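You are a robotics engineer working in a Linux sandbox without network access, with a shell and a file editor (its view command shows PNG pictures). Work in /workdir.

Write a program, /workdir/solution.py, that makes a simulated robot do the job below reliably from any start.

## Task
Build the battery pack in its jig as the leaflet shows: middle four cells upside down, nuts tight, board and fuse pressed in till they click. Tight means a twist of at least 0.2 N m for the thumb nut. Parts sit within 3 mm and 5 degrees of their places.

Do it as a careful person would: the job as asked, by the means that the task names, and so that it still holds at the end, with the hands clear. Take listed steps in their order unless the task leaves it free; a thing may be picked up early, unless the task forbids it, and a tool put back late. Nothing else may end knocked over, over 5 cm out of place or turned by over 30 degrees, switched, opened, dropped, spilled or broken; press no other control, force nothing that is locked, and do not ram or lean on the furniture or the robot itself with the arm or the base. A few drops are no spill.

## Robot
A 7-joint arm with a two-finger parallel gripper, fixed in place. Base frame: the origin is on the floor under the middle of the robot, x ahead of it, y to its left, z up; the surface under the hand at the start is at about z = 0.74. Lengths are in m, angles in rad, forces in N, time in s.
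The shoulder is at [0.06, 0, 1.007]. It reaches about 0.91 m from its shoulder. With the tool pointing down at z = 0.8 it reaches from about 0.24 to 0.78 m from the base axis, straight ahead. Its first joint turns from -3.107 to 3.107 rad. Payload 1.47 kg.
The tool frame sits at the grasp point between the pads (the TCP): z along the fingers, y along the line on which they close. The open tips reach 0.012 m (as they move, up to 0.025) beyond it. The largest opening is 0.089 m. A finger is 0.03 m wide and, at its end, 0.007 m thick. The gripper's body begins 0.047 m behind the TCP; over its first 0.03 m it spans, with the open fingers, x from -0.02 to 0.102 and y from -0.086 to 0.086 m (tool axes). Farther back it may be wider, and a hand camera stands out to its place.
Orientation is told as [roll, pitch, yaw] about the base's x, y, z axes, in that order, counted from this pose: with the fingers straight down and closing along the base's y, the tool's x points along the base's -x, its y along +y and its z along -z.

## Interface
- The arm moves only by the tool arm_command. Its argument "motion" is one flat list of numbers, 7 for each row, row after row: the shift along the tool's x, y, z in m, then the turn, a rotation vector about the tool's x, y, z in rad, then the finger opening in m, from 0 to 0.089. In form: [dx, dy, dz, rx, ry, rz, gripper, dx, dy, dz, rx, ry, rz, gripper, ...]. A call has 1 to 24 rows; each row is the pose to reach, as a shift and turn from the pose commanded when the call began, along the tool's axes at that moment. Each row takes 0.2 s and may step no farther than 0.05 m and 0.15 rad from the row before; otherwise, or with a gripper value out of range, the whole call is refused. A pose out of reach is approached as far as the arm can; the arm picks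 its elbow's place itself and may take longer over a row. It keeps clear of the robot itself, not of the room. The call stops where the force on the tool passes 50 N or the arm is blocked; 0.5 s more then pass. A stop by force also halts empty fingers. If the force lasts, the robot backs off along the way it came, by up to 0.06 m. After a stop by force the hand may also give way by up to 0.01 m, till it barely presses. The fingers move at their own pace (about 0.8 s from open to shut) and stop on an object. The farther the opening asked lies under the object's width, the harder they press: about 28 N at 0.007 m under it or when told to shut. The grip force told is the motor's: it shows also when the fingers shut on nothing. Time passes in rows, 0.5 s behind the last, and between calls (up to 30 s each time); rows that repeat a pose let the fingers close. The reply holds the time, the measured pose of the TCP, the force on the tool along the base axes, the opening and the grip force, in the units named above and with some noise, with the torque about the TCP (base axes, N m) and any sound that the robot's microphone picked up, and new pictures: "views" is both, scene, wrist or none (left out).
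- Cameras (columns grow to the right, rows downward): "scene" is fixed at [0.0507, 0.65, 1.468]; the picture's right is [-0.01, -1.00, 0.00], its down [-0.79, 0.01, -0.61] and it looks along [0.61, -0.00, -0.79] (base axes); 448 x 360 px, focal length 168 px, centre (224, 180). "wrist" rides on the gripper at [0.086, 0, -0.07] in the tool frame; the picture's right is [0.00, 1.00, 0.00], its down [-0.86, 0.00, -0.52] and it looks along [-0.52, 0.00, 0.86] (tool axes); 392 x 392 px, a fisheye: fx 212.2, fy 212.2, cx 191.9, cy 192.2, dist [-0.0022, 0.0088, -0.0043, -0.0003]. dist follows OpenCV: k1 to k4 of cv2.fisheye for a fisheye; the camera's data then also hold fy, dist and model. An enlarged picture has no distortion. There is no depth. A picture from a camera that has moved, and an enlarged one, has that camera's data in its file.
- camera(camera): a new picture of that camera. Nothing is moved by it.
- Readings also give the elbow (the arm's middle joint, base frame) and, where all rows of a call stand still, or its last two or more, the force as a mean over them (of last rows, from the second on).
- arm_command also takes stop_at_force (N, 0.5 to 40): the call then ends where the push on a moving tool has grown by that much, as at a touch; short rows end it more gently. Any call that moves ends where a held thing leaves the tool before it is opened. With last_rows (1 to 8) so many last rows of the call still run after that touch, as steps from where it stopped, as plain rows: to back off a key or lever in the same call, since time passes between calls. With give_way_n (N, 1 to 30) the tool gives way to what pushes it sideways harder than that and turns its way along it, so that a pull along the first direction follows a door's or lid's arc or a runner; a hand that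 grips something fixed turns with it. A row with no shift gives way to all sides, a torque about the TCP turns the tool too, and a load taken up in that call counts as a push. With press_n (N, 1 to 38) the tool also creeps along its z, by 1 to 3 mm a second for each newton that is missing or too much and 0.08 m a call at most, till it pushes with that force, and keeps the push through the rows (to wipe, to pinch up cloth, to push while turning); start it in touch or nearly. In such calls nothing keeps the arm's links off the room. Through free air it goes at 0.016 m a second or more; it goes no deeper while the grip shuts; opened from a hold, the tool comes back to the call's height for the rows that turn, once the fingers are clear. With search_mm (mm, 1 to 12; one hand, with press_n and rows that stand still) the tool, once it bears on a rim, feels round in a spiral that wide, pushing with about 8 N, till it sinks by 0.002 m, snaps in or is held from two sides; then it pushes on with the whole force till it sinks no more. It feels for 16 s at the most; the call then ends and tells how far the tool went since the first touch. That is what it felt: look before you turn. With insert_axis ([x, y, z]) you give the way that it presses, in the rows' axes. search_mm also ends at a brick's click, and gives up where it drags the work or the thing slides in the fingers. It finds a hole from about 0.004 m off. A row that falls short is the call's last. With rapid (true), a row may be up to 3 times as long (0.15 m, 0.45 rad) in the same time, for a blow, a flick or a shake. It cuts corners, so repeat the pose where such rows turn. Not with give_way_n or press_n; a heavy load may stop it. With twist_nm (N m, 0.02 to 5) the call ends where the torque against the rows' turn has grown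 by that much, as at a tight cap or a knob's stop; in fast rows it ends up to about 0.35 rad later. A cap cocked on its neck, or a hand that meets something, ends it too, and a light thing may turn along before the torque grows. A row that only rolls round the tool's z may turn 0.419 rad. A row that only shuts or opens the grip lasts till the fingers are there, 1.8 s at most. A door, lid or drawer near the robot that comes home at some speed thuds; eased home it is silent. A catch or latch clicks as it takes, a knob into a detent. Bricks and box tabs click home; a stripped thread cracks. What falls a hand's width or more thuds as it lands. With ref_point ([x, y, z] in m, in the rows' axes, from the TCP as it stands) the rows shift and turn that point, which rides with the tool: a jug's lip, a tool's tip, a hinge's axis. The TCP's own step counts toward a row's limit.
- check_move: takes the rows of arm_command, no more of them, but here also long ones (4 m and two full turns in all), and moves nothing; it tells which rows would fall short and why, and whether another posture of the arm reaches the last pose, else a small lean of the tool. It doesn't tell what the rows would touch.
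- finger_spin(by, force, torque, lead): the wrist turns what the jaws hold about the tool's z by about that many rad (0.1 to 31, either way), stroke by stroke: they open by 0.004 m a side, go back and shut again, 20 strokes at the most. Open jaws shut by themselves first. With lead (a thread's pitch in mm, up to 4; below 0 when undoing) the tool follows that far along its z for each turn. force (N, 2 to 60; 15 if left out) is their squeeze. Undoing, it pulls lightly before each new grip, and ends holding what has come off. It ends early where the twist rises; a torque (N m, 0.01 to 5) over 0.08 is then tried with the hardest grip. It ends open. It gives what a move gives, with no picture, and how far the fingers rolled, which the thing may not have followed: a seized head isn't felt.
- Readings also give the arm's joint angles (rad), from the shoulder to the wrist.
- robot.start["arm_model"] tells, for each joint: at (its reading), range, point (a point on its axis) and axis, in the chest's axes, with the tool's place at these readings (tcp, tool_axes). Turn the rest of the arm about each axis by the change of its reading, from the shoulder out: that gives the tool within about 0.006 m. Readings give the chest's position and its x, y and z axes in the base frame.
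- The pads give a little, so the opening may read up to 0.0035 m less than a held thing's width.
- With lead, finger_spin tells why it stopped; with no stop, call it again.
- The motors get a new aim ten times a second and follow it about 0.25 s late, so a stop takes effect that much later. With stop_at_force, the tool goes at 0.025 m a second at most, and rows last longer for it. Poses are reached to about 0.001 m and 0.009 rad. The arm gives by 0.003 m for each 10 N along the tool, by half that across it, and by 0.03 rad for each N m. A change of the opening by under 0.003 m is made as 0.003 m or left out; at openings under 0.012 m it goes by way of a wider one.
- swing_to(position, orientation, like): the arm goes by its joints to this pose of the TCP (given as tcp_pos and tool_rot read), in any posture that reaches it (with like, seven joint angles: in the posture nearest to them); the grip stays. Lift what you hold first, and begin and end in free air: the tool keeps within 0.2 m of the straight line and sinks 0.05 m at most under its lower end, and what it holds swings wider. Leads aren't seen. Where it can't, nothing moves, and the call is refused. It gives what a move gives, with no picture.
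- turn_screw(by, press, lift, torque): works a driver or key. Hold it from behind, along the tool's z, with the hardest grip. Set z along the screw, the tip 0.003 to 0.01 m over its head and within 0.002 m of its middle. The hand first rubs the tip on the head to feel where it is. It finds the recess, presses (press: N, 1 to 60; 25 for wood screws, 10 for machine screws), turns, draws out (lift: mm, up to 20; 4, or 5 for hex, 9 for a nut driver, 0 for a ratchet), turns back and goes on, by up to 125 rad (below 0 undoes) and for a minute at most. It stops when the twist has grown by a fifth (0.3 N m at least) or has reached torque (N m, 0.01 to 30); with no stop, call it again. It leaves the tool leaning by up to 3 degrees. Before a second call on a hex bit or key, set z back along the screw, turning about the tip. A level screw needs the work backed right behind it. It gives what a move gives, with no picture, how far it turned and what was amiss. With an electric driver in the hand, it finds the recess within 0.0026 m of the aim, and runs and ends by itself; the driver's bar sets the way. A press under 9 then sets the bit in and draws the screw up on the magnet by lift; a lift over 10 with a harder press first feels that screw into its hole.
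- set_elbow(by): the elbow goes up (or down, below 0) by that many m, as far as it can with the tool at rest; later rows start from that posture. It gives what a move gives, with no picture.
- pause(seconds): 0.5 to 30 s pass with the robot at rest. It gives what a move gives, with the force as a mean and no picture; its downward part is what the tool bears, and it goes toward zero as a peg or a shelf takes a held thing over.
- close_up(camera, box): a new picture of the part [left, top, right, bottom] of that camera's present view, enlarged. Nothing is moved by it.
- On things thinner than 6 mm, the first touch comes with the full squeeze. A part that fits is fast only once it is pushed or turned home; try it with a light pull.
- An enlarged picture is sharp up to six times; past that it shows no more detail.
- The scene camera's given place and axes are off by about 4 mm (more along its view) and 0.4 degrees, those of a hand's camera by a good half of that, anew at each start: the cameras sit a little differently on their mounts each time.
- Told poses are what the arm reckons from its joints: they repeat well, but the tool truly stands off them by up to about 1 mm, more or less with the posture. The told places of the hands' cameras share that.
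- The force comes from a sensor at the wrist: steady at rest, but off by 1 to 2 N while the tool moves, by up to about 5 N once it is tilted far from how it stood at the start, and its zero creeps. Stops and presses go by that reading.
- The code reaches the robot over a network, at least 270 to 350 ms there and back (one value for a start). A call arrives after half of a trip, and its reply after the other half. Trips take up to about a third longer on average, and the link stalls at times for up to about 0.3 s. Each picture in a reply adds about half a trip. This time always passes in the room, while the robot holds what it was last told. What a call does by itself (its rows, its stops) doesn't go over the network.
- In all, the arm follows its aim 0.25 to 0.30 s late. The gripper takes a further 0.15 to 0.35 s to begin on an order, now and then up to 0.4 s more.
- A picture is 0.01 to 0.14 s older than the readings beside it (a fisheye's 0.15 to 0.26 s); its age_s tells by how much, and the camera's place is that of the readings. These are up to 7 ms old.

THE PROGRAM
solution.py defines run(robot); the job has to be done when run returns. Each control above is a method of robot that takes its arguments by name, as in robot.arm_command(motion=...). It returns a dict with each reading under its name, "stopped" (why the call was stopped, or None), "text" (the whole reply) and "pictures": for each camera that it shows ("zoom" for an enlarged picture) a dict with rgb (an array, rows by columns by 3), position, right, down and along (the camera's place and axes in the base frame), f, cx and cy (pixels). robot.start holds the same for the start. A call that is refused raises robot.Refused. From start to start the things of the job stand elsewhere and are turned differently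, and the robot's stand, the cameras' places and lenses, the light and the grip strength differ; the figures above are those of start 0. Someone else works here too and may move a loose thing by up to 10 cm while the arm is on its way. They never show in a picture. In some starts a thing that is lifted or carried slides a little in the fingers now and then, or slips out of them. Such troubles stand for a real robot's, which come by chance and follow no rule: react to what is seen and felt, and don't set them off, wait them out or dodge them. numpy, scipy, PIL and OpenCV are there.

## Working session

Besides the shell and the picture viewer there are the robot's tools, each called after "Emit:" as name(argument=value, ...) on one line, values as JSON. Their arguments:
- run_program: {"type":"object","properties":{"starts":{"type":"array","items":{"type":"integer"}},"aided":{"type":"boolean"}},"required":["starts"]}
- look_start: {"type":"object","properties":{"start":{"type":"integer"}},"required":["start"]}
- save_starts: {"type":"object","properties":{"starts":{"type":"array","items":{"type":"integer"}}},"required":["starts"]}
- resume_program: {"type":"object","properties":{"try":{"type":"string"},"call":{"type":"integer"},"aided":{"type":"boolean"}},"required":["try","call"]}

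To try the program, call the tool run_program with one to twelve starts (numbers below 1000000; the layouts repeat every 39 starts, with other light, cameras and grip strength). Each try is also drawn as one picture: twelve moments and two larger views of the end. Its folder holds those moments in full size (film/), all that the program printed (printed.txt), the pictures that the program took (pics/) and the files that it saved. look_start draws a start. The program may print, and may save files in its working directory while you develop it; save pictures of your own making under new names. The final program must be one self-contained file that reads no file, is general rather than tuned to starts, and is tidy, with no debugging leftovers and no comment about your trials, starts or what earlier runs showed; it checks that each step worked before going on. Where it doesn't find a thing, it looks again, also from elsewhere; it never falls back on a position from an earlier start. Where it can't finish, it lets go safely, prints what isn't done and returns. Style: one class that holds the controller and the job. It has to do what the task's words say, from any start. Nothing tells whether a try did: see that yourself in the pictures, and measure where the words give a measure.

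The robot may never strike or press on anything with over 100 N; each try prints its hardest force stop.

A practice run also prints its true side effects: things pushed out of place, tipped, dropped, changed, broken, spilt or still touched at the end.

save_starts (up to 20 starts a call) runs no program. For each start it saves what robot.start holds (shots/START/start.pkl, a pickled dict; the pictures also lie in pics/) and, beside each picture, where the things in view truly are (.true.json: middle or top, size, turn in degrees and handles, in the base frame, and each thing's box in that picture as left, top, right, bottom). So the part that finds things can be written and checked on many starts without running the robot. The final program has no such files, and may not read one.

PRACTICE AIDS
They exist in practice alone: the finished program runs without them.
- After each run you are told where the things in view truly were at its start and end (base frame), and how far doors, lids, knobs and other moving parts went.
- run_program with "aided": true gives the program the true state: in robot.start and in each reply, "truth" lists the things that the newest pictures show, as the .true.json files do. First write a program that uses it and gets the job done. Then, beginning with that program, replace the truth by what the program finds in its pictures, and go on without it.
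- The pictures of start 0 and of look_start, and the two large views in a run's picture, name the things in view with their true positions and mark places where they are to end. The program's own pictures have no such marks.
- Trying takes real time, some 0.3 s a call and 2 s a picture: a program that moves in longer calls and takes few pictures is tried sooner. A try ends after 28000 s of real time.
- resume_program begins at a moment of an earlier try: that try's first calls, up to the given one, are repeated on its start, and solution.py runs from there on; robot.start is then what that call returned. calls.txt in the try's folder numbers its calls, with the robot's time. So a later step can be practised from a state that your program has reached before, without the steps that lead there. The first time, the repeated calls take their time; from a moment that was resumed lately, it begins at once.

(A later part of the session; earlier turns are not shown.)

```bash
cd /workdir && cat src/1_geom.py src/2_parts.py
```

```text
"""Builds the battery pack in its jig, in the order of the leaflet.

The parts are found by colour in the wrist camera's pictures and then measured by fitting their
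edges. Poses are 4 x 4 matrices in the base frame. A part's frame has z up as the part sits in the
pack, x towards the pack's red end and its origin in the middle of its foot.
"""
from contextlib import suppress
from functools import lru_cache
from itertools import product
from types import SimpleNamespace

import cv2
import numpy as np
from numpy.linalg import inv, norm
from scipy.spatial.transform import Rotation

MM = 0.001
TABLE = 0.74
OPEN = 0.089
FINGERS_DOWN = np.diag([-1.0, 1.0, -1.0])
STRAIGHT_ELBOW = 0.4
MAST = np.array([-0.11, 0.19])


# ---------------------------------------------------------------- geometry

def twist(v):
    """The pose that shifts by v[:3] and turns by the rotation vector v[3:]."""
    T = np.eye(4)
    T[:3, :3] = cv2.Rodrigues(np.array(v[3:], float))[0]
    T[:3, 3] = v[:3]
    return T


def untwist(T):
    return np.r_[T[:3, 3], Rotation.from_matrix(T[:3, :3]).as_rotvec()]


def pose(x=0.0, y=0.0, z=0.0, yaw=0.0):
    return twist([x, y, z, 0, 0, yaw])


def pitch(degrees):
    return twist([0, 0, 0, 0, np.radians(degrees), 0])


def raised(T, by):
    return pose(z=by) @ T


def apply(T, points):
    return np.asarray(points) @ T[:3, :3].T + T[:3, 3]


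def wrap(angle):
    return (angle + np.pi) % (2 * np.pi) - np.pi


def yaw_of(T):
    """The way that a frame's x points, told by its y, which stays level when it is tilted."""
    return np.arctan2(-T[0, 1], T[1, 1])


def upright(T):
    return abs(T[2, 2]) > 0.9


def angle_between(A, B):
    return np.arccos(np.clip(((A[:3, :3] * B[:3, :3]).sum() - 1) / 2, -1, 1))


def apart(A, B):
    return norm(A[:2, 3] - B[:2, 3])


def tool_pose(x, y, z, heading, tilt=0.0):
    """Fingers down and the camera towards heading; a tilt (degrees) lifts the camera's side."""
    return pose(x, y, z, heading + np.pi) @ pitch(180 + tilt)


def heading_of(tool):
    return wrap(yaw_of(tool) + np.pi)


def turns(count):
    return np.arange(count) * 2 * np.pi / count


def grid(xs, ys, zs):
    return np.array(list(product(xs, ys, zs)), float) * MM


def box(x0, x1, y0, y1, z0, z1, rounding=0.0):
    """A solid, given in mm: its middle, half sizes and the radius of its upright edges, in m."""
    low, high = np.array([x0, y0, z0]) * MM, np.array([x1, y1, z1]) * MM
    return (low + high) / 2, (high - low) / 2, rounding * MM


def distance_to(solid, points):
    middle, half, rounding = solid
    q = np.abs(points - middle) - half
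    x, y, z = q[:, 0] + rounding, q[:, 1] + rounding, q[:, 2]
    side = np.hypot(np.maximum(x, 0), np.maximum(y, 0)) + np.minimum(np.maximum(x, y), 0) - rounding
    return np.hypot(np.maximum(side, 0), np.maximum(z, 0)) + np.minimum(np.maximum(side, z), 0)


def hides(solid, eye, points):
    """Which of the points the solid hides from the eye."""
    middle, half, rounding = solid
    half = half - np.array([rounding, rounding, 0]) * 0.15
    way = points - eye + 1e-12
    a, b = (middle - half - eye) / way, (middle + half - eye) / way
    enter, leave = np.minimum(a, b).max(-1), np.maximum(a, b).min(-1)
    return (enter < leave) & (enter > 0) & (enter < 1 - MM / norm(way, axis=-1))


def skin(solid, spacing):
    """Points spread over a solid's faces."""
    middle, half, _ = solid
    axes = [np.linspace(-h, h, int(np.ceil(2 * h / spacing)) + 1) for h in half]
    points = np.stack(np.meshgrid(*axes), -1).reshape(-1, 3)
    return points[(np.abs(points) > half - 1e-9).any(1)] + middle


# ---------------------------------------------------------------- the hand

def tip_of(gap):
    """How far the fingertips, which swing on links, reach beyond the TCP at this opening."""
    return np.sqrt(0.055 ** 2 - (gap / 2 - 0.009) ** 2) - 0.030


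def hand_solids(gap):
    """The fingers (first four), their links and the gripper's body, in the tool frame."""
    h, t = gap / 2 / MM, tip_of(gap) / MM
    solids = []
    for width, thick, z0, z1 in ((15, 7, t - 18, t), (16, 11, t - 40, t - 18),
                                 (18, 24, t - 58, t - 40), (20, 42, -77, t - 58)):
        solids += [box(-width, width, h, h + thick, z0, z1), box(-width, width, -h - thick, -h, z0, z1)]
    return solids + [box(-22, 22, -50, 50, -77, -42), box(-38, 38, -55, 55, -170, -52)]


@lru_cache(maxsize=None)
def hand_skin(gap):
    """Points on the fingers, and points on the rest of the hand, its camera and the wrist."""
    solids = hand_solids(gap)
    rest = [skin(s, 0.011) for s in solids[4:-1]]
    rest += [skin(s, 0.016) for s in (solids[-1], box(55, 104, -28, 28, -120, -55))]
    rest += [skin(box(-45, 45, -45, 45, -210, -170), 0.03), skin(box(-62, 62, -70, 70, -300, -210), 0.04)]
    return np.vstack([skin(s, 0.004) for s in solids[:4]]), np.vstack(rest)


def top_grasps(width, height, alongs=(0,), headings=(0, np.pi), leans=((0, 0),), frame=np.eye(4), deep=10):
    """Grasps from above, with the fingers' lowest point at this height in a frame of the part (mm).

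    A grasp is the tool's pose in the part's frame and the width between the pads. A lean is a tilt
    and a roll, in degrees. The pads' lowest mm, by deep, are centred on the place along the frame's x.
    """
    grasps, tip = [], tip_of(width * MM) / MM
    for (tilt, roll), along, heading in product(leans, alongs, headings):
        tool = tool_pose(0, 0, 0, heading, tilt) @ twist([0, 0, 0, np.radians(roll), 0, 0])
        pad = apply(tool, grid(range(-15, 16), [0], tip - np.arange(20)))
        middle = pad[pad[:, 2] < pad[:, 2].min() + deep * MM].mean(0)
        lowest = apply(tool, grid((-15, 15), (-width / 2, width / 2), [tip]))[:, 2].min()
        shift = np.array([along, 0, height]) * MM - [*middle[:2], lowest]
        grasps.append(SimpleNamespace(tool=frame @ pose(*shift) @ tool, width=width * MM))
    return grasps


def slant_grasp(width, tilt, height, depth, frame=np.eye(4)):
    """A grasp by one corner of the fingers, which allows a quarter turn between lying and standing.

    With the part LYING, the tool has this tilt, and the corner is its lowest point: at this height
    on the part's z axis and by depth below it (mm).
    """
    tool = tool_pose(0, 0, 0, np.pi if tilt > 0 else 0, tilt)
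    corner = apply(tool, [-np.sign(tilt) * 0.015, 0, tip_of(width * MM)])
    shift = np.array([height, 0, -depth]) * MM - corner
    return SimpleNamespace(tool=frame @ inv(LYING) @ pose(*shift) @ tool, width=width * MM)


def fingertips_at(point, heading, tilt=0):
    """The tool's pose at which the shut fingers' lowest edge is at this point."""
    tool = tool_pose(0, 0, 0, heading, tilt)
    return pose(*point - apply(tool, [-np.sign(tilt) * 0.015, 0, tip_of(0)])) @ tool


LYING = pitch(90)


# ---------------------------------------------------------------- the arm

def arm_of(start):
    """The arm's joints and its tool, in the base frame, at the readings of the arm's model."""
    model, chest, tool = start["arm_model"], pose(*start["chest position"]), np.eye(4)
    chest[:3, :3] = Rotation.from_matrix(np.transpose(start["chest axes"])).as_matrix()
    tool[:3, :3], tool[:3, 3] = Rotation.from_matrix(np.transpose(model["tool_axes"])).as_matrix(), model["tcp"]
    return SimpleNamespace(at=np.array(model["at"]), range=np.array(model["range"]), tool=chest @ tool,
                           points=apply(chest, model["point"]), axes=model["axis"] @ chest[:3, :3].T)


def forward(arm, joints):
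    """The tool's pose at these joint angles, and a point and the direction of each joint's axis."""
    T, points, axes = np.eye(4), [], []
    for point, axis, angle in zip(arm.points, arm.axes, joints - arm.at):
        points.append(apply(T, point))
        axes.append(T[:3, :3] @ axis)
        step = twist([0, 0, 0, *axis * angle])
        step[:3, 3] = point - step[:3, :3] @ point
        T = T @ step
    return T @ arm.tool, np.array(points), np.array(axes)


def posture(arm, tool):
    """Joint angles for a pose: elbow up, well within their ranges and clear of the robot's mast; else None."""
    wrist = apply(tool, [0, 0, -0.25]) - arm.points[1]
    if norm(wrist) > 0.74 or norm(wrist[:2]) < 0.2:
        return None
    azimuth = np.arctan2(wrist[1], wrist[0])
    joints = np.array([azimuth, 0.1, 0, 1.9, 0, 1.1, wrap(azimuth - heading_of(tool))])
    for round_ in range(40):
        reached, points, axes = forward(arm, joints)
        error = np.r_[tool[:3, 3] - reached[:3, 3], 0.3 * untwist(tool @ inv(reached))[3:]]
        J = np.r_[np.cross(axes, reached[:3, 3] - points).T, 0.3 * axes.T]
        solve = J.T @ inv(J @ J.T + 1e-4 * np.eye(6))
        ease = -joints * [0, 0, 0.5, 0, 0.1, 0, 0] * (round_ < 25)
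        step = solve @ (error - J @ ease) + ease
        joints += step * min(1, 0.4 / (np.abs(step).max() + 1e-9))
        joints[6] = wrap(joints[6])
        if np.abs(step).max() < 0.003:
            break
    within = (joints > arm.range[:, 0] + 0.15).all() and (joints < arm.range[:, 1] - 0.15).all()
    links = np.vstack([np.linspace(points[3], points[5], 8), np.linspace(points[6], tool[:3, 3], 5)])
    clear = norm(links[:, :2] - MAST, axis=1).min() > 0.11
    return joints if norm(error) < MM and within and clear and joints[3] > STRAIGHT_ELBOW + 0.25 else None

# ---------------------------------------------------------------- the parts
#
# A part has marks (points, with the colours that they show) to find it by, and edges to measure it
# by. An edge point is a row: place, tangent, outward direction and the colour step that is expected
# from outside to inside (ANY where it isn't known). All sizes here are in mm.

MAT, GREY, DARK, RED, ORANGE, YELLOW, BLUE, TEAL, OTHER = (1 << k for k in range(9))
ANY = np.zeros(3)
BRIGHTER = np.ones(3) / 3
REDDER = np.array([1.0, -0.6, -0.4])
BLUER = np.array([0.0, -1.0, 1.0])
PALER = np.array([0.0, 0.4, 0.6])

POCKETS = [(x, y) for x in np.arange(-62.5, 63, 25) for y in (12.5, -12.5)]
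STUDS = (-96, 96)


def but(colours):
    return 511 & ~colours


def circle(radius, z, count=8):
    return np.c_[radius * np.cos(turns(count)), radius * np.sin(turns(count)), np.full(count, z)] * MM


def border(hx, hy, z, nx, ny):
    return np.vstack([grid(np.linspace(-hx, hx, nx), (-hy, hy), [z]),
                      grid((-hx, hx), np.linspace(-hy, hy, ny + 2)[1:-1], [z])])


def edge_rows(points, tangent, outward, step):
    return np.hstack([np.broadcast_to(v, points.shape) for v in (points * MM, tangent, outward, step)])


def line(a, b, outward, step, count):
    a, b = np.array(a, float), np.array(b, float)
    points = a + np.outer(np.arange(1, count + 1) / (count + 1), b - a)
    return edge_rows(points, (b - a) / norm(b - a), outward, step)


def ring(x, y, z, radius, step, count=16):
    out = circle(1 / MM, 0, count)
    return edge_rows(out * radius + [x, y, z], np.cross([0, 0, 1], out), out, step)


def rect(x0, x1, y0, y1, z, step, nx, ny):
    return np.vstack([line((x0, y0, z), (x1, y0, z), (0, -1, 0), step, nx),
                      line((x0, y1, z), (x1, y1, z), (0, 1, 0), step, nx),
                      line((x0, y0, z), (x0, y1, z), (-1, 0, 0), step, ny),
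                      line((x1, y0, z), (x1, y1, z), (1, 0, 0), step, ny)])


def outline(low, high, eye, step, counts):
    """The edges of a block that stand against the background; counts for those along x, y and z."""
    ends, rows = np.array([low, high], float), [np.zeros((0, 12))]
    for k in np.nonzero(counts)[0]:
        i, j = (k + 1) % 3, (k + 2) % 3
        for si, sj in ((0, 0), (0, 1), (1, 0), (1, 1)):
            a, b, out = ends[0].copy(), ends[1].copy(), np.zeros(3)
            a[i] = b[i] = ends[si, i]
            a[j] = b[j] = ends[sj, j]
            out[i], out[j] = 2 * si - 1, 2 * sj - 1
            if ((eye - a)[i] * out[i] > 0) != ((eye - a)[j] * out[j] > 0):
                rows.append(line(a, b, out, step, counts[k]))
    return np.vstack(rows)


def flanks(x, y, z0, z1, radius, eye, step, count):
    """The two lines along which an upright cylinder stands against the background."""
    way = eye[:2] - [x, y]
    if norm(way) < 1.5 * radius:
        return np.zeros((0, 12))
    angles = np.arctan2(way[1], way[0]) + np.array([-1, 1]) * np.arccos(radius / norm(way))
    outs = np.c_[np.cos(angles), np.sin(angles), [0, 0]]
    return np.vstack([line(o * radius + [x, y, z0], o * radius + [x, y, z1], o, step, count) for o in outs])


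def facing(rows, eye):
    return rows[((eye * MM - rows[:, :3]) * rows[:, 6:9]).sum(1) > 0]


def jig_edges(eye):
    rows = [rect(104, 111, -26, 26, 25.8, REDDER, 2, 14)]
    rows += [ring(x, y, 25.8, 12.1, -BRIGHTER, 12) for x, y in POCKETS]
    for k, x in zip((-1, 1), STUDS):
        rows += [flanks(x, 0, 68, 90, 2.9, eye, ANY, 6), ring(x, 0, 62.8, 5.9, ANY, 12),
                 line((-105, 28 * k, 25.8), (105, 28 * k, 25.8), (0, k, 0), ANY, 20)]
    return rows


def cell_end(z, plus):
    if plus:
        return [ring(0, 0, z, 9.55, REDDER, 24), ring(0, 0, z, 4.3, PALER, 12)]
    return [ring(0, 0, z, 7.2, BRIGHTER, 24)]


def cell_edges(eye):
    band = facing(ring(0, 0, 9.65, 10.45, PALER, 20), eye)
    band[:, 6:9] = 0, 0, -1
    rows = [flanks(0, 0, 2, 68, 10.45, eye, ANY, 14), band]
    for z, plus, seen in ((69.6, True, eye[2] > 80), (0.4, False, eye[2] < -10)):
        rows += cell_end(z, plus) if seen else [facing(ring(0, 0, z, 10.3, ANY, 24), eye)]
    return rows


def upper_edges(eye):
    return [outline((-112, -28, 0), (112, 28, 14), eye, ANY, (24, 8, 0)),
            rect(104, 111, -26, 26, 14, REDDER, 2, 12),
            rect(-75, 23.8, -25, 25, 14, ANY, 10, 8), rect(26.2, 75, -25, 25, 14, ANY, 5, 8),
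            *[ring(x, 0, 14, 3.55, ANY, 10) for x in STUDS]]


def strip_edges(eye, half):
    rows = [rect(-half, half, -23.9, 23.9, 1.4, REDDER, int(half / 2), 12)]
    if abs(eye[1]) > 0.1 * eye[2]:
        y = np.sign(eye[1])
        rows += [line((-5.5, y, 20), (5.5, y, 20), (0, 0, 1), -BRIGHTER, 8),
                 line((8 * y, y, 4), (8 * y, y, 17), (y, 0, 0), -BRIGHTER, 6),
                 line((-8 * y, y, 4), (-8 * y, y, 17), (-y, 0, 0), -BRIGHTER, 6)]
    return rows


def lid_edges(eye):
    return [outline((-112, -28, 0), (112, 28, 5), eye, ANY, (24, 8, 0)),
            rect(105, 111, -26, 26, 5, np.array([0, -1, 0]), 2, 12),
            *[rect(x - 9.6, x + 9.6, -2.6, 2.6, 5, ANY, 6, 2) for x in (-25, 50)],
            *[ring(x, 0, 5, 3.55, ANY, 10) for x in STUDS]]


def nut_edges(eye):
    return [ring(0, 0, 15, 12.1, ANY, 28), ring(0, 0, 15, 3.35, ANY, 14)]


def board_edges(eye):
    rows = [outline((-52, -22, 4), (52, 22, 5.6), eye, BLUER, (22, 10, 0))]
    rows += [line((-23, 13.1 * k, 18.8), (1, 13.1 * k, 18.8), (0, k, 0), BRIGHTER, 6) for k in (-1, 1)]
    rows += [rect(x - 8, x + 8, y - 0.8, y + 0.8, 10.8, np.array([1, 0, -0.3]), 4, 1)
             for x in (-37.5, 37.5) for y in (-3.5, 3.5)]
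    return rows


def fuse_edges(eye):
    body = outline((-1.95, -9.15, 6.7), (1.95, 9.15, 14), eye, REDDER, (0, 10 * (eye[2] > 6), 4))
    head = outline((-2.7, -9.4, 16.7), (2.7, 9.4, 19.08), eye, REDDER, (0, 6, 0))
    rows = [body[body[:, 8] <= 0], head[head[:, 8] > 0]]
    for y in (-4.6, 4.6):
        blade = outline((-0.3, y - 2.65, 0), (0.3, y + 2.65, 6.5), eye, ANY, (0, 5, 3))
        blade = blade[blade[:, 8] <= 0]
        rows.append(blade[~hides(box(-2.1, 2.1, -9.3, 9.3, 6.5, 19), eye * MM, blade[:, :3])])
    return rows


def socket_edges(eye):
    near = np.sign(eye[0])
    rows = [outline((-5, -12, -2.7), (5, 12, 6.5), eye, ANY, (0, 0, 6))]
    for k in (-1, 1):
        rows += [line((5 * k, -7.5, 6.5), (5 * k, 7.5, 6.5), (k, 0, 0), BRIGHTER * k * near, 8),
                 line((1.8 * k, -7.5, 6.5), (1.8 * k, 7.5, 6.5), (k, 0, 0), -BRIGHTER, 6),
                 line((-5, 8.8 * k, 6.5), (5, 8.8 * k, 6.5), (0, k, 0), -BRIGHTER, 4)]
    return rows


def leaflet_edges(eye):
    return [line((-215, 0, 2), (215, 0, 2), (0, -1, 0), BRIGHTER, 30),
            *[line((215 * k, 0, 2), (215 * k, 70, 133), (k, 0, 0), BRIGHTER, 10) for k in (-1, 1)]]


def part(name, edges, solids, marks, symmetry=1, rest=np.eye(4), grasps=(), rough=(), sure=0.74):
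    """A kind of thing, resting in one way.

    symmetry is the number of equal turns about its z (0 where it is round), and rest its pose over
    the surface. Its grasps serve to put it into the pack, the rough ones only to move it about.
    It counts as seen where its marks agree with a picture by a share of sure.
    """
    points = np.vstack([skin(solid, 0.011) for solid in solids])
    return SimpleNamespace(name=name, edges=edges, solids=solids, marks=marks, symmetry=symmetry, rest=rest,
                           grasps=list(grasps), rough=list(rough), sure=sure, skin=points,
                           corners=np.array(list(product(*zip(points.min(0), points.max(0))))))


def strip(name, half):
    return part(name, lambda eye: strip_edges(eye, half),
                [box(-half, half, -24, 24, 0, 1.5), box(-8, 8, -1, 1, 0, 20)],
                [(border(half - 4, 20, 1.5, int(half / 5), 3), ORANGE),
                 (grid((-half - 4, half + 4), (-16, -8, 0, 8, 16), [1.5]), but(ORANGE)),
                 (grid(np.linspace(6 - half, half - 6, 6), (-28, 28), [1.5]), but(ORANGE))], 2,
                grasps=top_grasps(2, 7, leans=TILTS),
                rough=top_grasps(2, 5, leans=FAR) + top_grasps(16, 4, leans=TILTS + FAR, frame=CROSSWISE))


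def cell(name, marks, **more):
    return part(name, cell_edges, [box(-10.5, 10.5, -10.5, 10.5, 0, 70, 10.5)], marks, 0, **more)


TILTS = [(tilt, 0) for tilt in (0, 10, -10, 20, -20, 30)]
FAR = [(38, 0), (46, 0), (54, 0)]
ROLLS = [(tilt, roll) for roll in (4, -4, 8, -8) for tilt in (0, 12, -12, 24)]
CROSSWISE = pose(yaw=np.pi / 2)
UPSIDE_DOWN = pose(z=0.07, yaw=np.pi) @ pitch(180)
CELL_LYING = pose(z=0.0105) @ LYING @ pose(z=-0.035)
FUSE_LYING = pose(z=0.0022) @ pitch(87.5) @ pose(z=-0.012)
FUSE_ENDS = inv(FUSE_LYING) @ pose(-0.0025) @ CROSSWISE
BAND = grid([-9], (-5.5, -2, 2, 5.5), (3, 6.5))
PLUS_END = [slant_grasp(21, tilt, 61, 7) for tilt in (60, 50, 65)]
MINUS_END = [slant_grasp(21, tilt, 61, 7, UPSIDE_DOWN) for tilt in (60, 50, 65)]

LEAFLET = part("leaflet", leaflet_edges,
               [box(-218, 218, 0.53 * z - 1, 160, z, z + 30) for z in range(0, 270, 30)],
               [(grid(np.linspace(-190, 190, 9), [4], [8]), GREY),
                (np.vstack([grid((-207, 207), [0.53 * z], [z]) for z in (15, 35, 55, 75)]), GREY),
                (grid(np.linspace(-200, 200, 11), [-14], [0]), MAT),
                (np.vstack([grid((-230, 230), [0.53 * z - 4], [z]) for z in (5, 20, 35)]), MAT)])
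JIG = part("jig", jig_edges,
           [box(-140, 140, -40, 40, -8, 5), box(-120, 120, -37, 37, 0, 12), box(-112, 112, -28, 28, 0, 26),
            *[box(x - 6, x + 6, -6, 6, 0, 63, 6) for x in STUDS],
            *[box(x - 3, x + 3, -3, 3, 0, 93, 3) for x in STUDS]],
           [(grid([107.5], (-20, -14, 14, 20), [26]), RED),
            (grid((-104, -84, 84), (-20, -14, 14, 20), [26]), DARK),
            (grid((-132, 132), (-14, -7, 7, 14), [0]), GREY | YELLOW),
            (grid((-90, -45, 0, 45, 90), (-56, 56), [5]), but(DARK))], rest=pose(z=0.008), sure=0.6)
TRAY = part("tray", lambda eye: [outline((-87, -66, 0), (87, 66, 21), eye, BRIGHTER, (20, 16, 0))],
            [box(-87, 87, -66, 66, 0, 21)],
            [(border(82, 61, 21, 7, 4), GREY | TEAL | RED), (grid((-42, 0, 42), (-21, 21), [21]), but(MAT)),
             (grid((-98, 98), (-40, -20, 0, 20, 40), [10]), but(GREY)),
             (grid((-60, -30, 0, 30, 60), (-77, 77), [10]), but(GREY))], 2, sure=0.7)
REST = part("lid rest", lambda eye: [outline((-90, -20, -18), (150, 20, 0), eye, BRIGHTER, (24, 6, 0))],
            [box(-90, 150, -20, 20, -18, 0), box(115, 150, -20, 20, 0, 8)],
            [(grid(np.linspace(-84, 144, 12), (-14, 0, 14), [0]), GREY),
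             (grid(np.linspace(-80, 140, 8), (-26, 26), [-5]), but(GREY)),
             (grid((-98, 158), (-10, 0, 10), [-5]), but(GREY))], rest=pose(z=0.018))
CELL = cell("cell", [(circle(6.5, 70), RED), (circle(13.5, 70), but(RED)), (grid([0], [0], (20, 35, 50)), but(MAT))],
            grasps=top_grasps(21, 59, headings=[0]) + top_grasps(21, 56, headings=[0], leans=TILTS[1::2]),
            rough=top_grasps(21, 52, headings=[0], leans=FAR), sure=0.9)
LYING_CELL = cell("lying cell", [(grid([-9], (-5, 0, 5), (63, 59, 13)), TEAL), (BAND, DARK),
                                 (grid([-10], [0], np.linspace(20, 52, 5)), TEAL | DARK | GREY),
                                 (np.vstack([grid([0], (-15, 15), (6, 20, 35, 50, 64)), grid([0], (-4, 4), (-9, 79))]),
                                  but(TEAL))],
                  rest=CELL_LYING, rough=top_grasps(21, 3, leans=TILTS + ROLLS, frame=inv(CELL_LYING))
                  + top_grasps(70, 3, (0, 8, -8), leans=TILTS, frame=inv(CELL_LYING) @ CROSSWISE))
UPPER = part("upper cell holder", upper_edges,
             [box(-112, 112, -28, 28, 0, 9.2), *[box(-112, 112, y, y + 3, 0, 14) for y in (-28, 25)],
              *[box(*ends, -28, 28, 0, 14) for ends in ((-112, -75), (23.8, 26.2), (75, 112))]],
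             [(grid([107.5], (-20, -10, 0, 10, 20), [14]), RED),
              (grid((-106, -85, 85), (-21, -12, 12, 21), [14]), GREY),
              (grid((-50, -25, 0, 50), [0], [9]), GREY), (border(121, 37, 7, 8, 2), but(GREY))],
             grasps=top_grasps(56, 2, (0, 20, -20, 40, -40), leans=TILTS[:3] + ROLLS),
             rough=top_grasps(56, 2, (60, -60), leans=TILTS))
LID = part("clamp lid", lid_edges, [box(-112, 112, -28, 28, 0, 5)],
           [(grid([108], (-20, -10, 0, 10, 20), [5]), RED | ORANGE),
            (grid(np.linspace(-106, 96, 8), (-21, 21), [5]), YELLOW), (border(119, 35, 3, 8, 2), but(YELLOW))],
           grasps=top_grasps(56, -3, (0, 20, -20, 40, -40)) + top_grasps(56, 0.8, (0, 20, -20))
           + top_grasps(56, -6, (0, 30, -30), leans=TILTS[1:3] + ROLLS))
BOARD = part("circuit board", board_edges,
             [box(-52, 52, -22, 22, 0, 5.6), box(-23, 1, -13.1, 13.1, 0, 18.8), box(11, 21, -12, 12, 0, 14.8)],
             [(np.vstack([grid((-47, -36, 36, 47), (-17, 17), [5.6]), grid((-48, 48), (-10, 10), [5.6])]), BLUE),
              (grid((-19, -11, -3), (-9, 0, 9), [17]), GREY), (grid([16], (-8, -3, 3, 8), [14.8]), DARK),
              (border(57, 27, 4, 6, 2), but(BLUE))],
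             grasps=top_grasps(26.2, 8, [-11], leans=TILTS),
             rough=top_grasps(26.2, 7.5, [-11], leans=FAR + ROLLS)
             + [grasp for along, heading in ((-10, 0), (10, np.pi))
                for grasp in top_grasps(44, 7.5, [along], [heading], FAR[1:], pose(-0.001) @ CROSSWISE)])
LONG_STRIP, SHORT_STRIP = strip("long copper strip", 48.2), strip("short copper strip", 23.2)
NUT = part("thumb nut", nut_edges, [box(-13, 13, -13, 13, 0, 15, 13)],
           [(circle(8.5, 15, 10), YELLOW), (circle(17, 15, 10), but(YELLOW | GREY))], 0,
           grasps=top_grasps(26, 4, headings=[0]), rough=top_grasps(26, 2, headings=[0], leans=TILTS[1:] + FAR))
FUSE = part("fuse", fuse_edges, [box(-2.8, 2.8, -9.6, 9.6, 6.5, 19), box(-0.4, 0.4, -7.3, 7.3, 0, 6.5)],
            [(grid([-2], (-6.5, 0, 6.5), (9, 12.5, 16.5)), ORANGE), (grid([0], (-4.6, 4.6), (1.8, 3.6)), GREY),
             (grid([0], (-14, 14), (9, 12.5, 16)), but(ORANGE | RED)), (grid([0], (-5, 5), (1.5, 24)), but(ORANGE | RED))],
            2, FUSE_LYING, [slant_grasp(19, tilt, 13.5, 1.3) for tilt in (62, 57)],
            top_grasps(19, 0.8, (1, 9, -7), leans=TILTS[:1], frame=inv(FUSE_LYING))
            + top_grasps(19, 0.8, [1], leans=TILTS[1:] + FAR, frame=inv(FUSE_LYING), deep=4)
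            + top_grasps(19, 0.5, (0, 7, -7, 11, -11), leans=TILTS[:1], frame=FUSE_ENDS)
            + top_grasps(19, 0.5, (0, 4, -4), leans=TILTS[1:] + FAR, frame=FUSE_ENDS, deep=2), sure=0.9)
SOCKET = part("fuse socket", socket_edges, [box(-5, 5, -12, 12, -2.7, 6.5)], [])
FUSE_BODY = np.array([2.4, 9.3, 6.2]) * MM
TUMBLED = part("tumbled fuse", lambda eye: [np.zeros((0, 12))], [box(-8, 8, -8, 8, -6, 6, 8)],
               [(circle(2.5, 0, 6), ORANGE), (circle(18, 0, 16), but(ORANGE | RED))], 1, pose(z=0.009), sure=0.95)

# Things are sought in this order: what may hide or carry another comes first.
SOUGHT = [LEAFLET, JIG, TRAY, CELL, UPPER, LID, REST, BOARD, LYING_CELL, LONG_STRIP, SHORT_STRIP, NUT, FUSE, TUMBLED]
```

```bash
cd /workdir && cat src/4_arm.py
```

```text
# ---------------------------------------------------------------- the job

CRUISE = TABLE + 0.135
HOVER = 0.06
ATTEMPTS = 7
SPARE = 0.013
RAKE = 0.012
MAP_STEP, MAP_REACH = 0.004, 1.1
FIXED = (LEAFLET, JIG, TRAY, REST)
CARRIERS = (LID, UPPER, BOARD)
ON_SURFACE = [0.01, 0.01, 0.0002, 0.002, 0.002, 0.2]
ANYHOW = [0.005, 0.005, 0.005, 0.1, 0.1, 0.2]
LEANING = [0.003, 0.003, 0.0004, 0.04, 0.04, 0.01]
IN_PLACE = [0.001, 0.001, 0.0004, 0.005, 0.005, 0.01]
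GIVE = np.array([0.00015, 0.00015, 0.0003])
PROBES = [(0, 0), (1.4, 0), (-1.4, 0), (0, 1.4), (0, -1.4), (2.8, 0), (-2.8, 0), (2, 2), (-2, -2), (2, -2), (-2, 2)]
TIGHT = 0.35
SEEN = 0.25


class PackBuilder:
    """Drives the arm, keeps a map of the things on the table and builds the pack.

    A step that doesn't work out raises RuntimeError and is then tried again.
    """

    def __init__(self, robot):
        self.robot, self.arm = robot, arm_of(robot.start)
        self.things, self.shunned, self.avoided = [], [], []
        self.jig = self.held = self.grasp = None
        self.clicked, self.idle = False, np.zeros(3)
        self.mat = np.zeros((round(2 * MAP_REACH / MAP_STEP),) * 2, bool)
        self.note(robot.start)
        self.aim, self.opening = self.tool, OPEN
        self.lens = robot.start["pictures"]["wrist"]
        self.mount, self.mount_error = inv(self.tool) @ camera_pose(self.lens), np.eye(4)

    # ------------------------------------------------------------ moving

    def note(self, reply):
        self.tool = pose(*reply["tcp_pos"])
        self.tool[:3, :3] = Rotation.from_euler("xyz", reply["tool_rot"]).as_matrix() @ FINGERS_DOWN
        self.joints, self.gap = np.array(reply["joint angles"]), reply["finger_gap"]
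        self.force = np.array(reply["contact_force"])
        self.clicked |= any(sound in str(reply.get("heard")) for sound in ("snap", "click"))
        if self.held:
            self.held.pose = self.tool @ inv(self.grasp.tool)
        return reply

    def call(self, control, **arguments):
        """Runs one of the robot's controls that move, and notes its readings."""
        try:
            return self.note(getattr(self.robot, control)(**arguments))
        except self.robot.Refused as refusal:
            raise RuntimeError(f"{control} was refused: {refusal}") from None

    def follow(self, way, **options):
        """Goes through these poses, a row for each. Gives the reply; "stopped" tells of a stop."""
        for first in range(0, len(way), 24):
            rows = [[*untwist(inv(self.aim) @ T), self.opening] for T in way[first:first + 24]]
            reply = self.call("arm_command", motion=np.ravel(rows).tolist(), **options)
            self.aim = way[first + len(rows) - 1]
            if reply["stopped"] or norm(self.aim[:3, 3] - self.tool[:3, 3]) > 0.002:
                self.aim = self.tool
            if reply["stopped"]:
                break
        if self.held and (self.gap < self.grasp.width - 0.005 or "left the tool" in (reply["stopped"] or "")):
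            self.forget(self.held)
            name, self.held = self.held.part.name, None
            raise RuntimeError(f"the {name} slipped out of the fingers")
        return reply

    def line(self, start, goal, pace):
        step = untwist(inv(start) @ goal)
        count = int(np.ceil(max(norm(step[:3]) / pace, norm(step[3:]) / 0.12, 0.5)))
        return [start @ twist(step * k / count) for k in range(1, count + 1)]

    def move(self, goal, pace=0.03):
        """Goes straight to a pose through free air."""
        for _ in range(2):
            stopped = self.follow(self.line(self.aim, goal, pace))["stopped"]
            if stopped or norm(goal[:3, 3] - self.tool[:3, 3]) < 0.002:
                break
        if stopped or norm(goal[:3, 3] - self.tool[:3, 3]) > 0.005:
            self.shunned.append(goal)
            raise RuntimeError(f"the arm didn't get where it should: {stopped}")

    def feel(self, goal, force=6, pace=0.003):
        """Goes straight down to a pose, or till it touches something. Gives how far it stayed short."""
        self.idle = self.force
        self.follow(self.line(self.aim, goal, pace), stop_at_force=force)
        return self.tool[2, 3] - goal[2, 3]

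    def push(self, force, way=0.01):
        """Presses down with this force, or till the tool has sunk by way, and gives way to the sides."""
        floor = self.tool[2, 3] - way
        for _ in range(16):
            excess = self.force - self.idle - [0, 0, force]
            if (abs(excess[2]) < 2.5 and norm(excess[:2]) < 4.5) or self.tool[2, 3] < floor:
                break
            step = self.tool[:3, :3] @ (GIVE * (excess @ self.tool[:3, :3]))
            step[2] = np.clip(step[2], -0.003, 0.008)
            self.follow([pose(*step) @ self.aim])
        self.aim = self.tool

    def settle(self, goal, within=0.00035):
        """Comes down to a pose anew till it is met closely, as the arm leaves out very small steps.

        With a load, it is the load's origin that has to meet its place.
        """
        aim, spot = goal, inv(self.grasp.tool)[:3, 3] if self.held else np.zeros(3)
        for attempt in range(8):
            error = apply(goal - self.tool, spot)[:2]
            there = abs(goal[2, 3] - self.tool[2, 3]) < MM and angle_between(goal, self.tool) < 0.007
            if there and norm(error) < within * (1 + attempt / 8):
                return
            aim = pose(*error * (0, 0.8, 0.4)[min(attempt, 2)]) @ aim
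            aside = pose(0.002, -0.002, 0.006) @ aim @ pose(yaw=0.02 * (-1) ** attempt)
            self.follow([aside, aside, raised(aim, 0.005), raised(aim, 0.003), raised(aim, 0.0015), aim])

    def grip(self, opening):
        self.opening = float(np.clip(opening, 0, OPEN))
        self.follow([self.aim])

    def aloft(self, tool):
        """A pose over this one at which the hand and its load clear all but the leaflet, as far as it is in reach."""
        lift = max(0.0, CRUISE - self.body(tool)[:, 2].min())
        inward = self.arm.points[0, :2] - tool[:2, 3]
        for share, way in product((1, 0.6, 0.3), (0, 0.01, -0.01, 0.02, -0.02, 0.04, -0.04, 0.07, -0.07)):
            over = pose(*inward / norm(inward) * way * share, lift * share) @ tool
            if posture(self.arm, over) is not None:
                return over
        return tool

    def swing(self, goal, splits=3):
        """Goes to a pose by the joints, by way of further poses if need be. Tells whether it found a way."""
        joints = posture(self.arm, goal)
        if joints is None:
            return False
        way = [forward(self.arm, angles)[0] for angles in np.linspace(self.joints, joints, 17)]
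        if self.is_clear(way[1:-1], 0.015):
            angles = Rotation.from_matrix(goal[:3, :3] @ FINGERS_DOWN).as_euler("xyz")
            try:
                reply = self.call("swing_to", position=goal[:3, 3].tolist(), orientation=angles.tolist(),
                                  like=joints.tolist())
            except RuntimeError:
                pass
            else:
                self.aim = self.tool if reply["stopped"] else goal
                if reply["stopped"]:
                    self.follow([self.aim])
                    raise RuntimeError(f"a swing was stopped: {reply['stopped']}")
                return True
        middle, shoulder = way[8].copy(), self.arm.points[0, :2]
        out = (way[0][:2, 3] + goal[:2, 3]) / 2 - shoulder
        middle[:2, 3] = shoulder + out * np.clip(norm(out), 0.42, 0.52) / norm(out)
        middle[2, 3] = max(way[0][2, 3], goal[2, 3]) + 0.02
        return splits > 0 and self.swing(self.aloft(middle), splits - 1) and self.swing(goal, splits - 1)

    def travel(self, goal):
        """Goes to a pose: straight where it is near and the way is clear, else up, across and down."""
        near = apart(self.aim, goal) < 0.12 and angle_between(self.aim, goal) < 0.3
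        if not (near and self.is_clear(self.line(self.aim, goal, 0.01), 0.006)):
            self.rise()
            if not self.swing(self.aloft(goal)):
                self.shunned.append(goal)
                raise RuntimeError("there is no clear way to a pose")
        if norm(untwist(inv(self.aim) @ goal)) > 1e-4:
            self.move(goal)

    def rise(self):
        over = self.aloft(self.aim)
        if over[2, 3] > self.aim[2, 3] + 0.005:
            self.move(over)

    # ------------------------------------------------------------ room for the hand

    def body(self, tool):
        """Points on the hand and on what it holds, with the tool at this pose."""
        points = list(hand_skin(round(self.gap, 3)))
        if self.held:
            points.append(apply(inv(self.grasp.tool), self.held.part.skin))
        return apply(tool, np.vstack(points))

    def room(self, points, own=None):
        """The least distance, up to 3 cm, of these points from the table and the things on the map."""
        least = min(0.03, points[:, 2].min() - TABLE)
        for thing in self.things:
            if thing is not own and thing is not self.held and thing.part is not TUMBLED:
                ends = apply(thing.pose, thing.part.corners)
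                near = points[((points > ends.min(0) - least) & (points < ends.max(0) + least)).all(1)]
                if len(near):
                    near = apply(inv(thing.pose), near)
                    least = min(least, *[distance_to(solid, near).min() for solid in thing.part.solids])
        return least

    def is_clear(self, way, margin):
        return all(self.room(self.body(tool)) > margin for tool in way)

    def has_room(self, tool, width, spare, own=None):
        """Whether the hand, gripping this width and opened by spare, keeps clear of everything."""
        for gap in (width + spare, width):
            fingers, rest = (apply(tool, points) for points in hand_skin(round(gap, 3)))
            if self.room(fingers + [0, 0, 0.0015], own) < 0.002 or self.room(rest, own) < 0.007:
                return False
        return True

    def reaches(self, tool):
        """Whether the arm gets to this pose and to the one from which it comes down to it."""
        if any(apart(tool, bad) < 0.02 and angle_between(tool, bad) < 0.1 for bad in self.shunned):
            return False
        low = posture(self.arm, tool)
        high = None if low is None else posture(self.arm, raised(tool, HOVER))
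        return high is not None and np.abs(high - low).max() < 0.8

    def equals(self, part, T):
        """The poses that a part's symmetry makes the same as T."""
        return [T @ pose(yaw=yaw) for yaw in turns((part.symmetry or 24) if upright(T) else 1)]

    def ways_to_take(self, thing, grasps, shift=np.eye(4)):
        """The poses of a (shifted) thing, grasps and openings with which the hand can take it, best first."""
        for grasp in grasps:
            poses = [T for T in self.equals(thing.part, shift @ thing.pose) if self.reaches(T @ grasp.tool)]
            poses.sort(key=lambda T: angle_between(T @ grasp.tool, self.aim))
            for spare, T in product((SPARE + 0.005, SPARE, SPARE - 0.006), poses):
                if self.has_room(T @ grasp.tool, grasp.width, spare, thing):
                    yield T, grasp, min(spare, SPARE)

    def free_spots(self, size):
        """Places on the mat, in easy reach, with this much room around them; the roomiest first."""
        free = self.mat.astype(np.uint8)
        for thing in self.things:
            if thing is not self.held:
                corners = (apply(thing.pose, thing.part.corners)[:, 1::-1] + MAP_REACH) / MAP_STEP
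                cv2.fillConvexPoly(free, cv2.convexHull(corners.astype(np.int32)), 0)
        for spot in self.avoided:
            cv2.circle(free, [int(v) for v in (spot[::-1] + MAP_REACH) / MAP_STEP], 3, 0, -1)
        room = cv2.distanceTransform(free, cv2.DIST_L2, 5)[::5, ::5] * MAP_STEP
        spots, room = np.argwhere(room > size) * 5 * MAP_STEP - MAP_REACH, room[room > size]
        radius = norm(spots - self.arm.points[0, :2], axis=1)
        cost = 0.05 * norm(spots - self.jig.pose[:2, 3], axis=1) - np.minimum(room, 0.08)
        easy = (radius > 0.33) & (radius < 0.62)
        return spots[easy][cost[easy].argsort()][:60]
```

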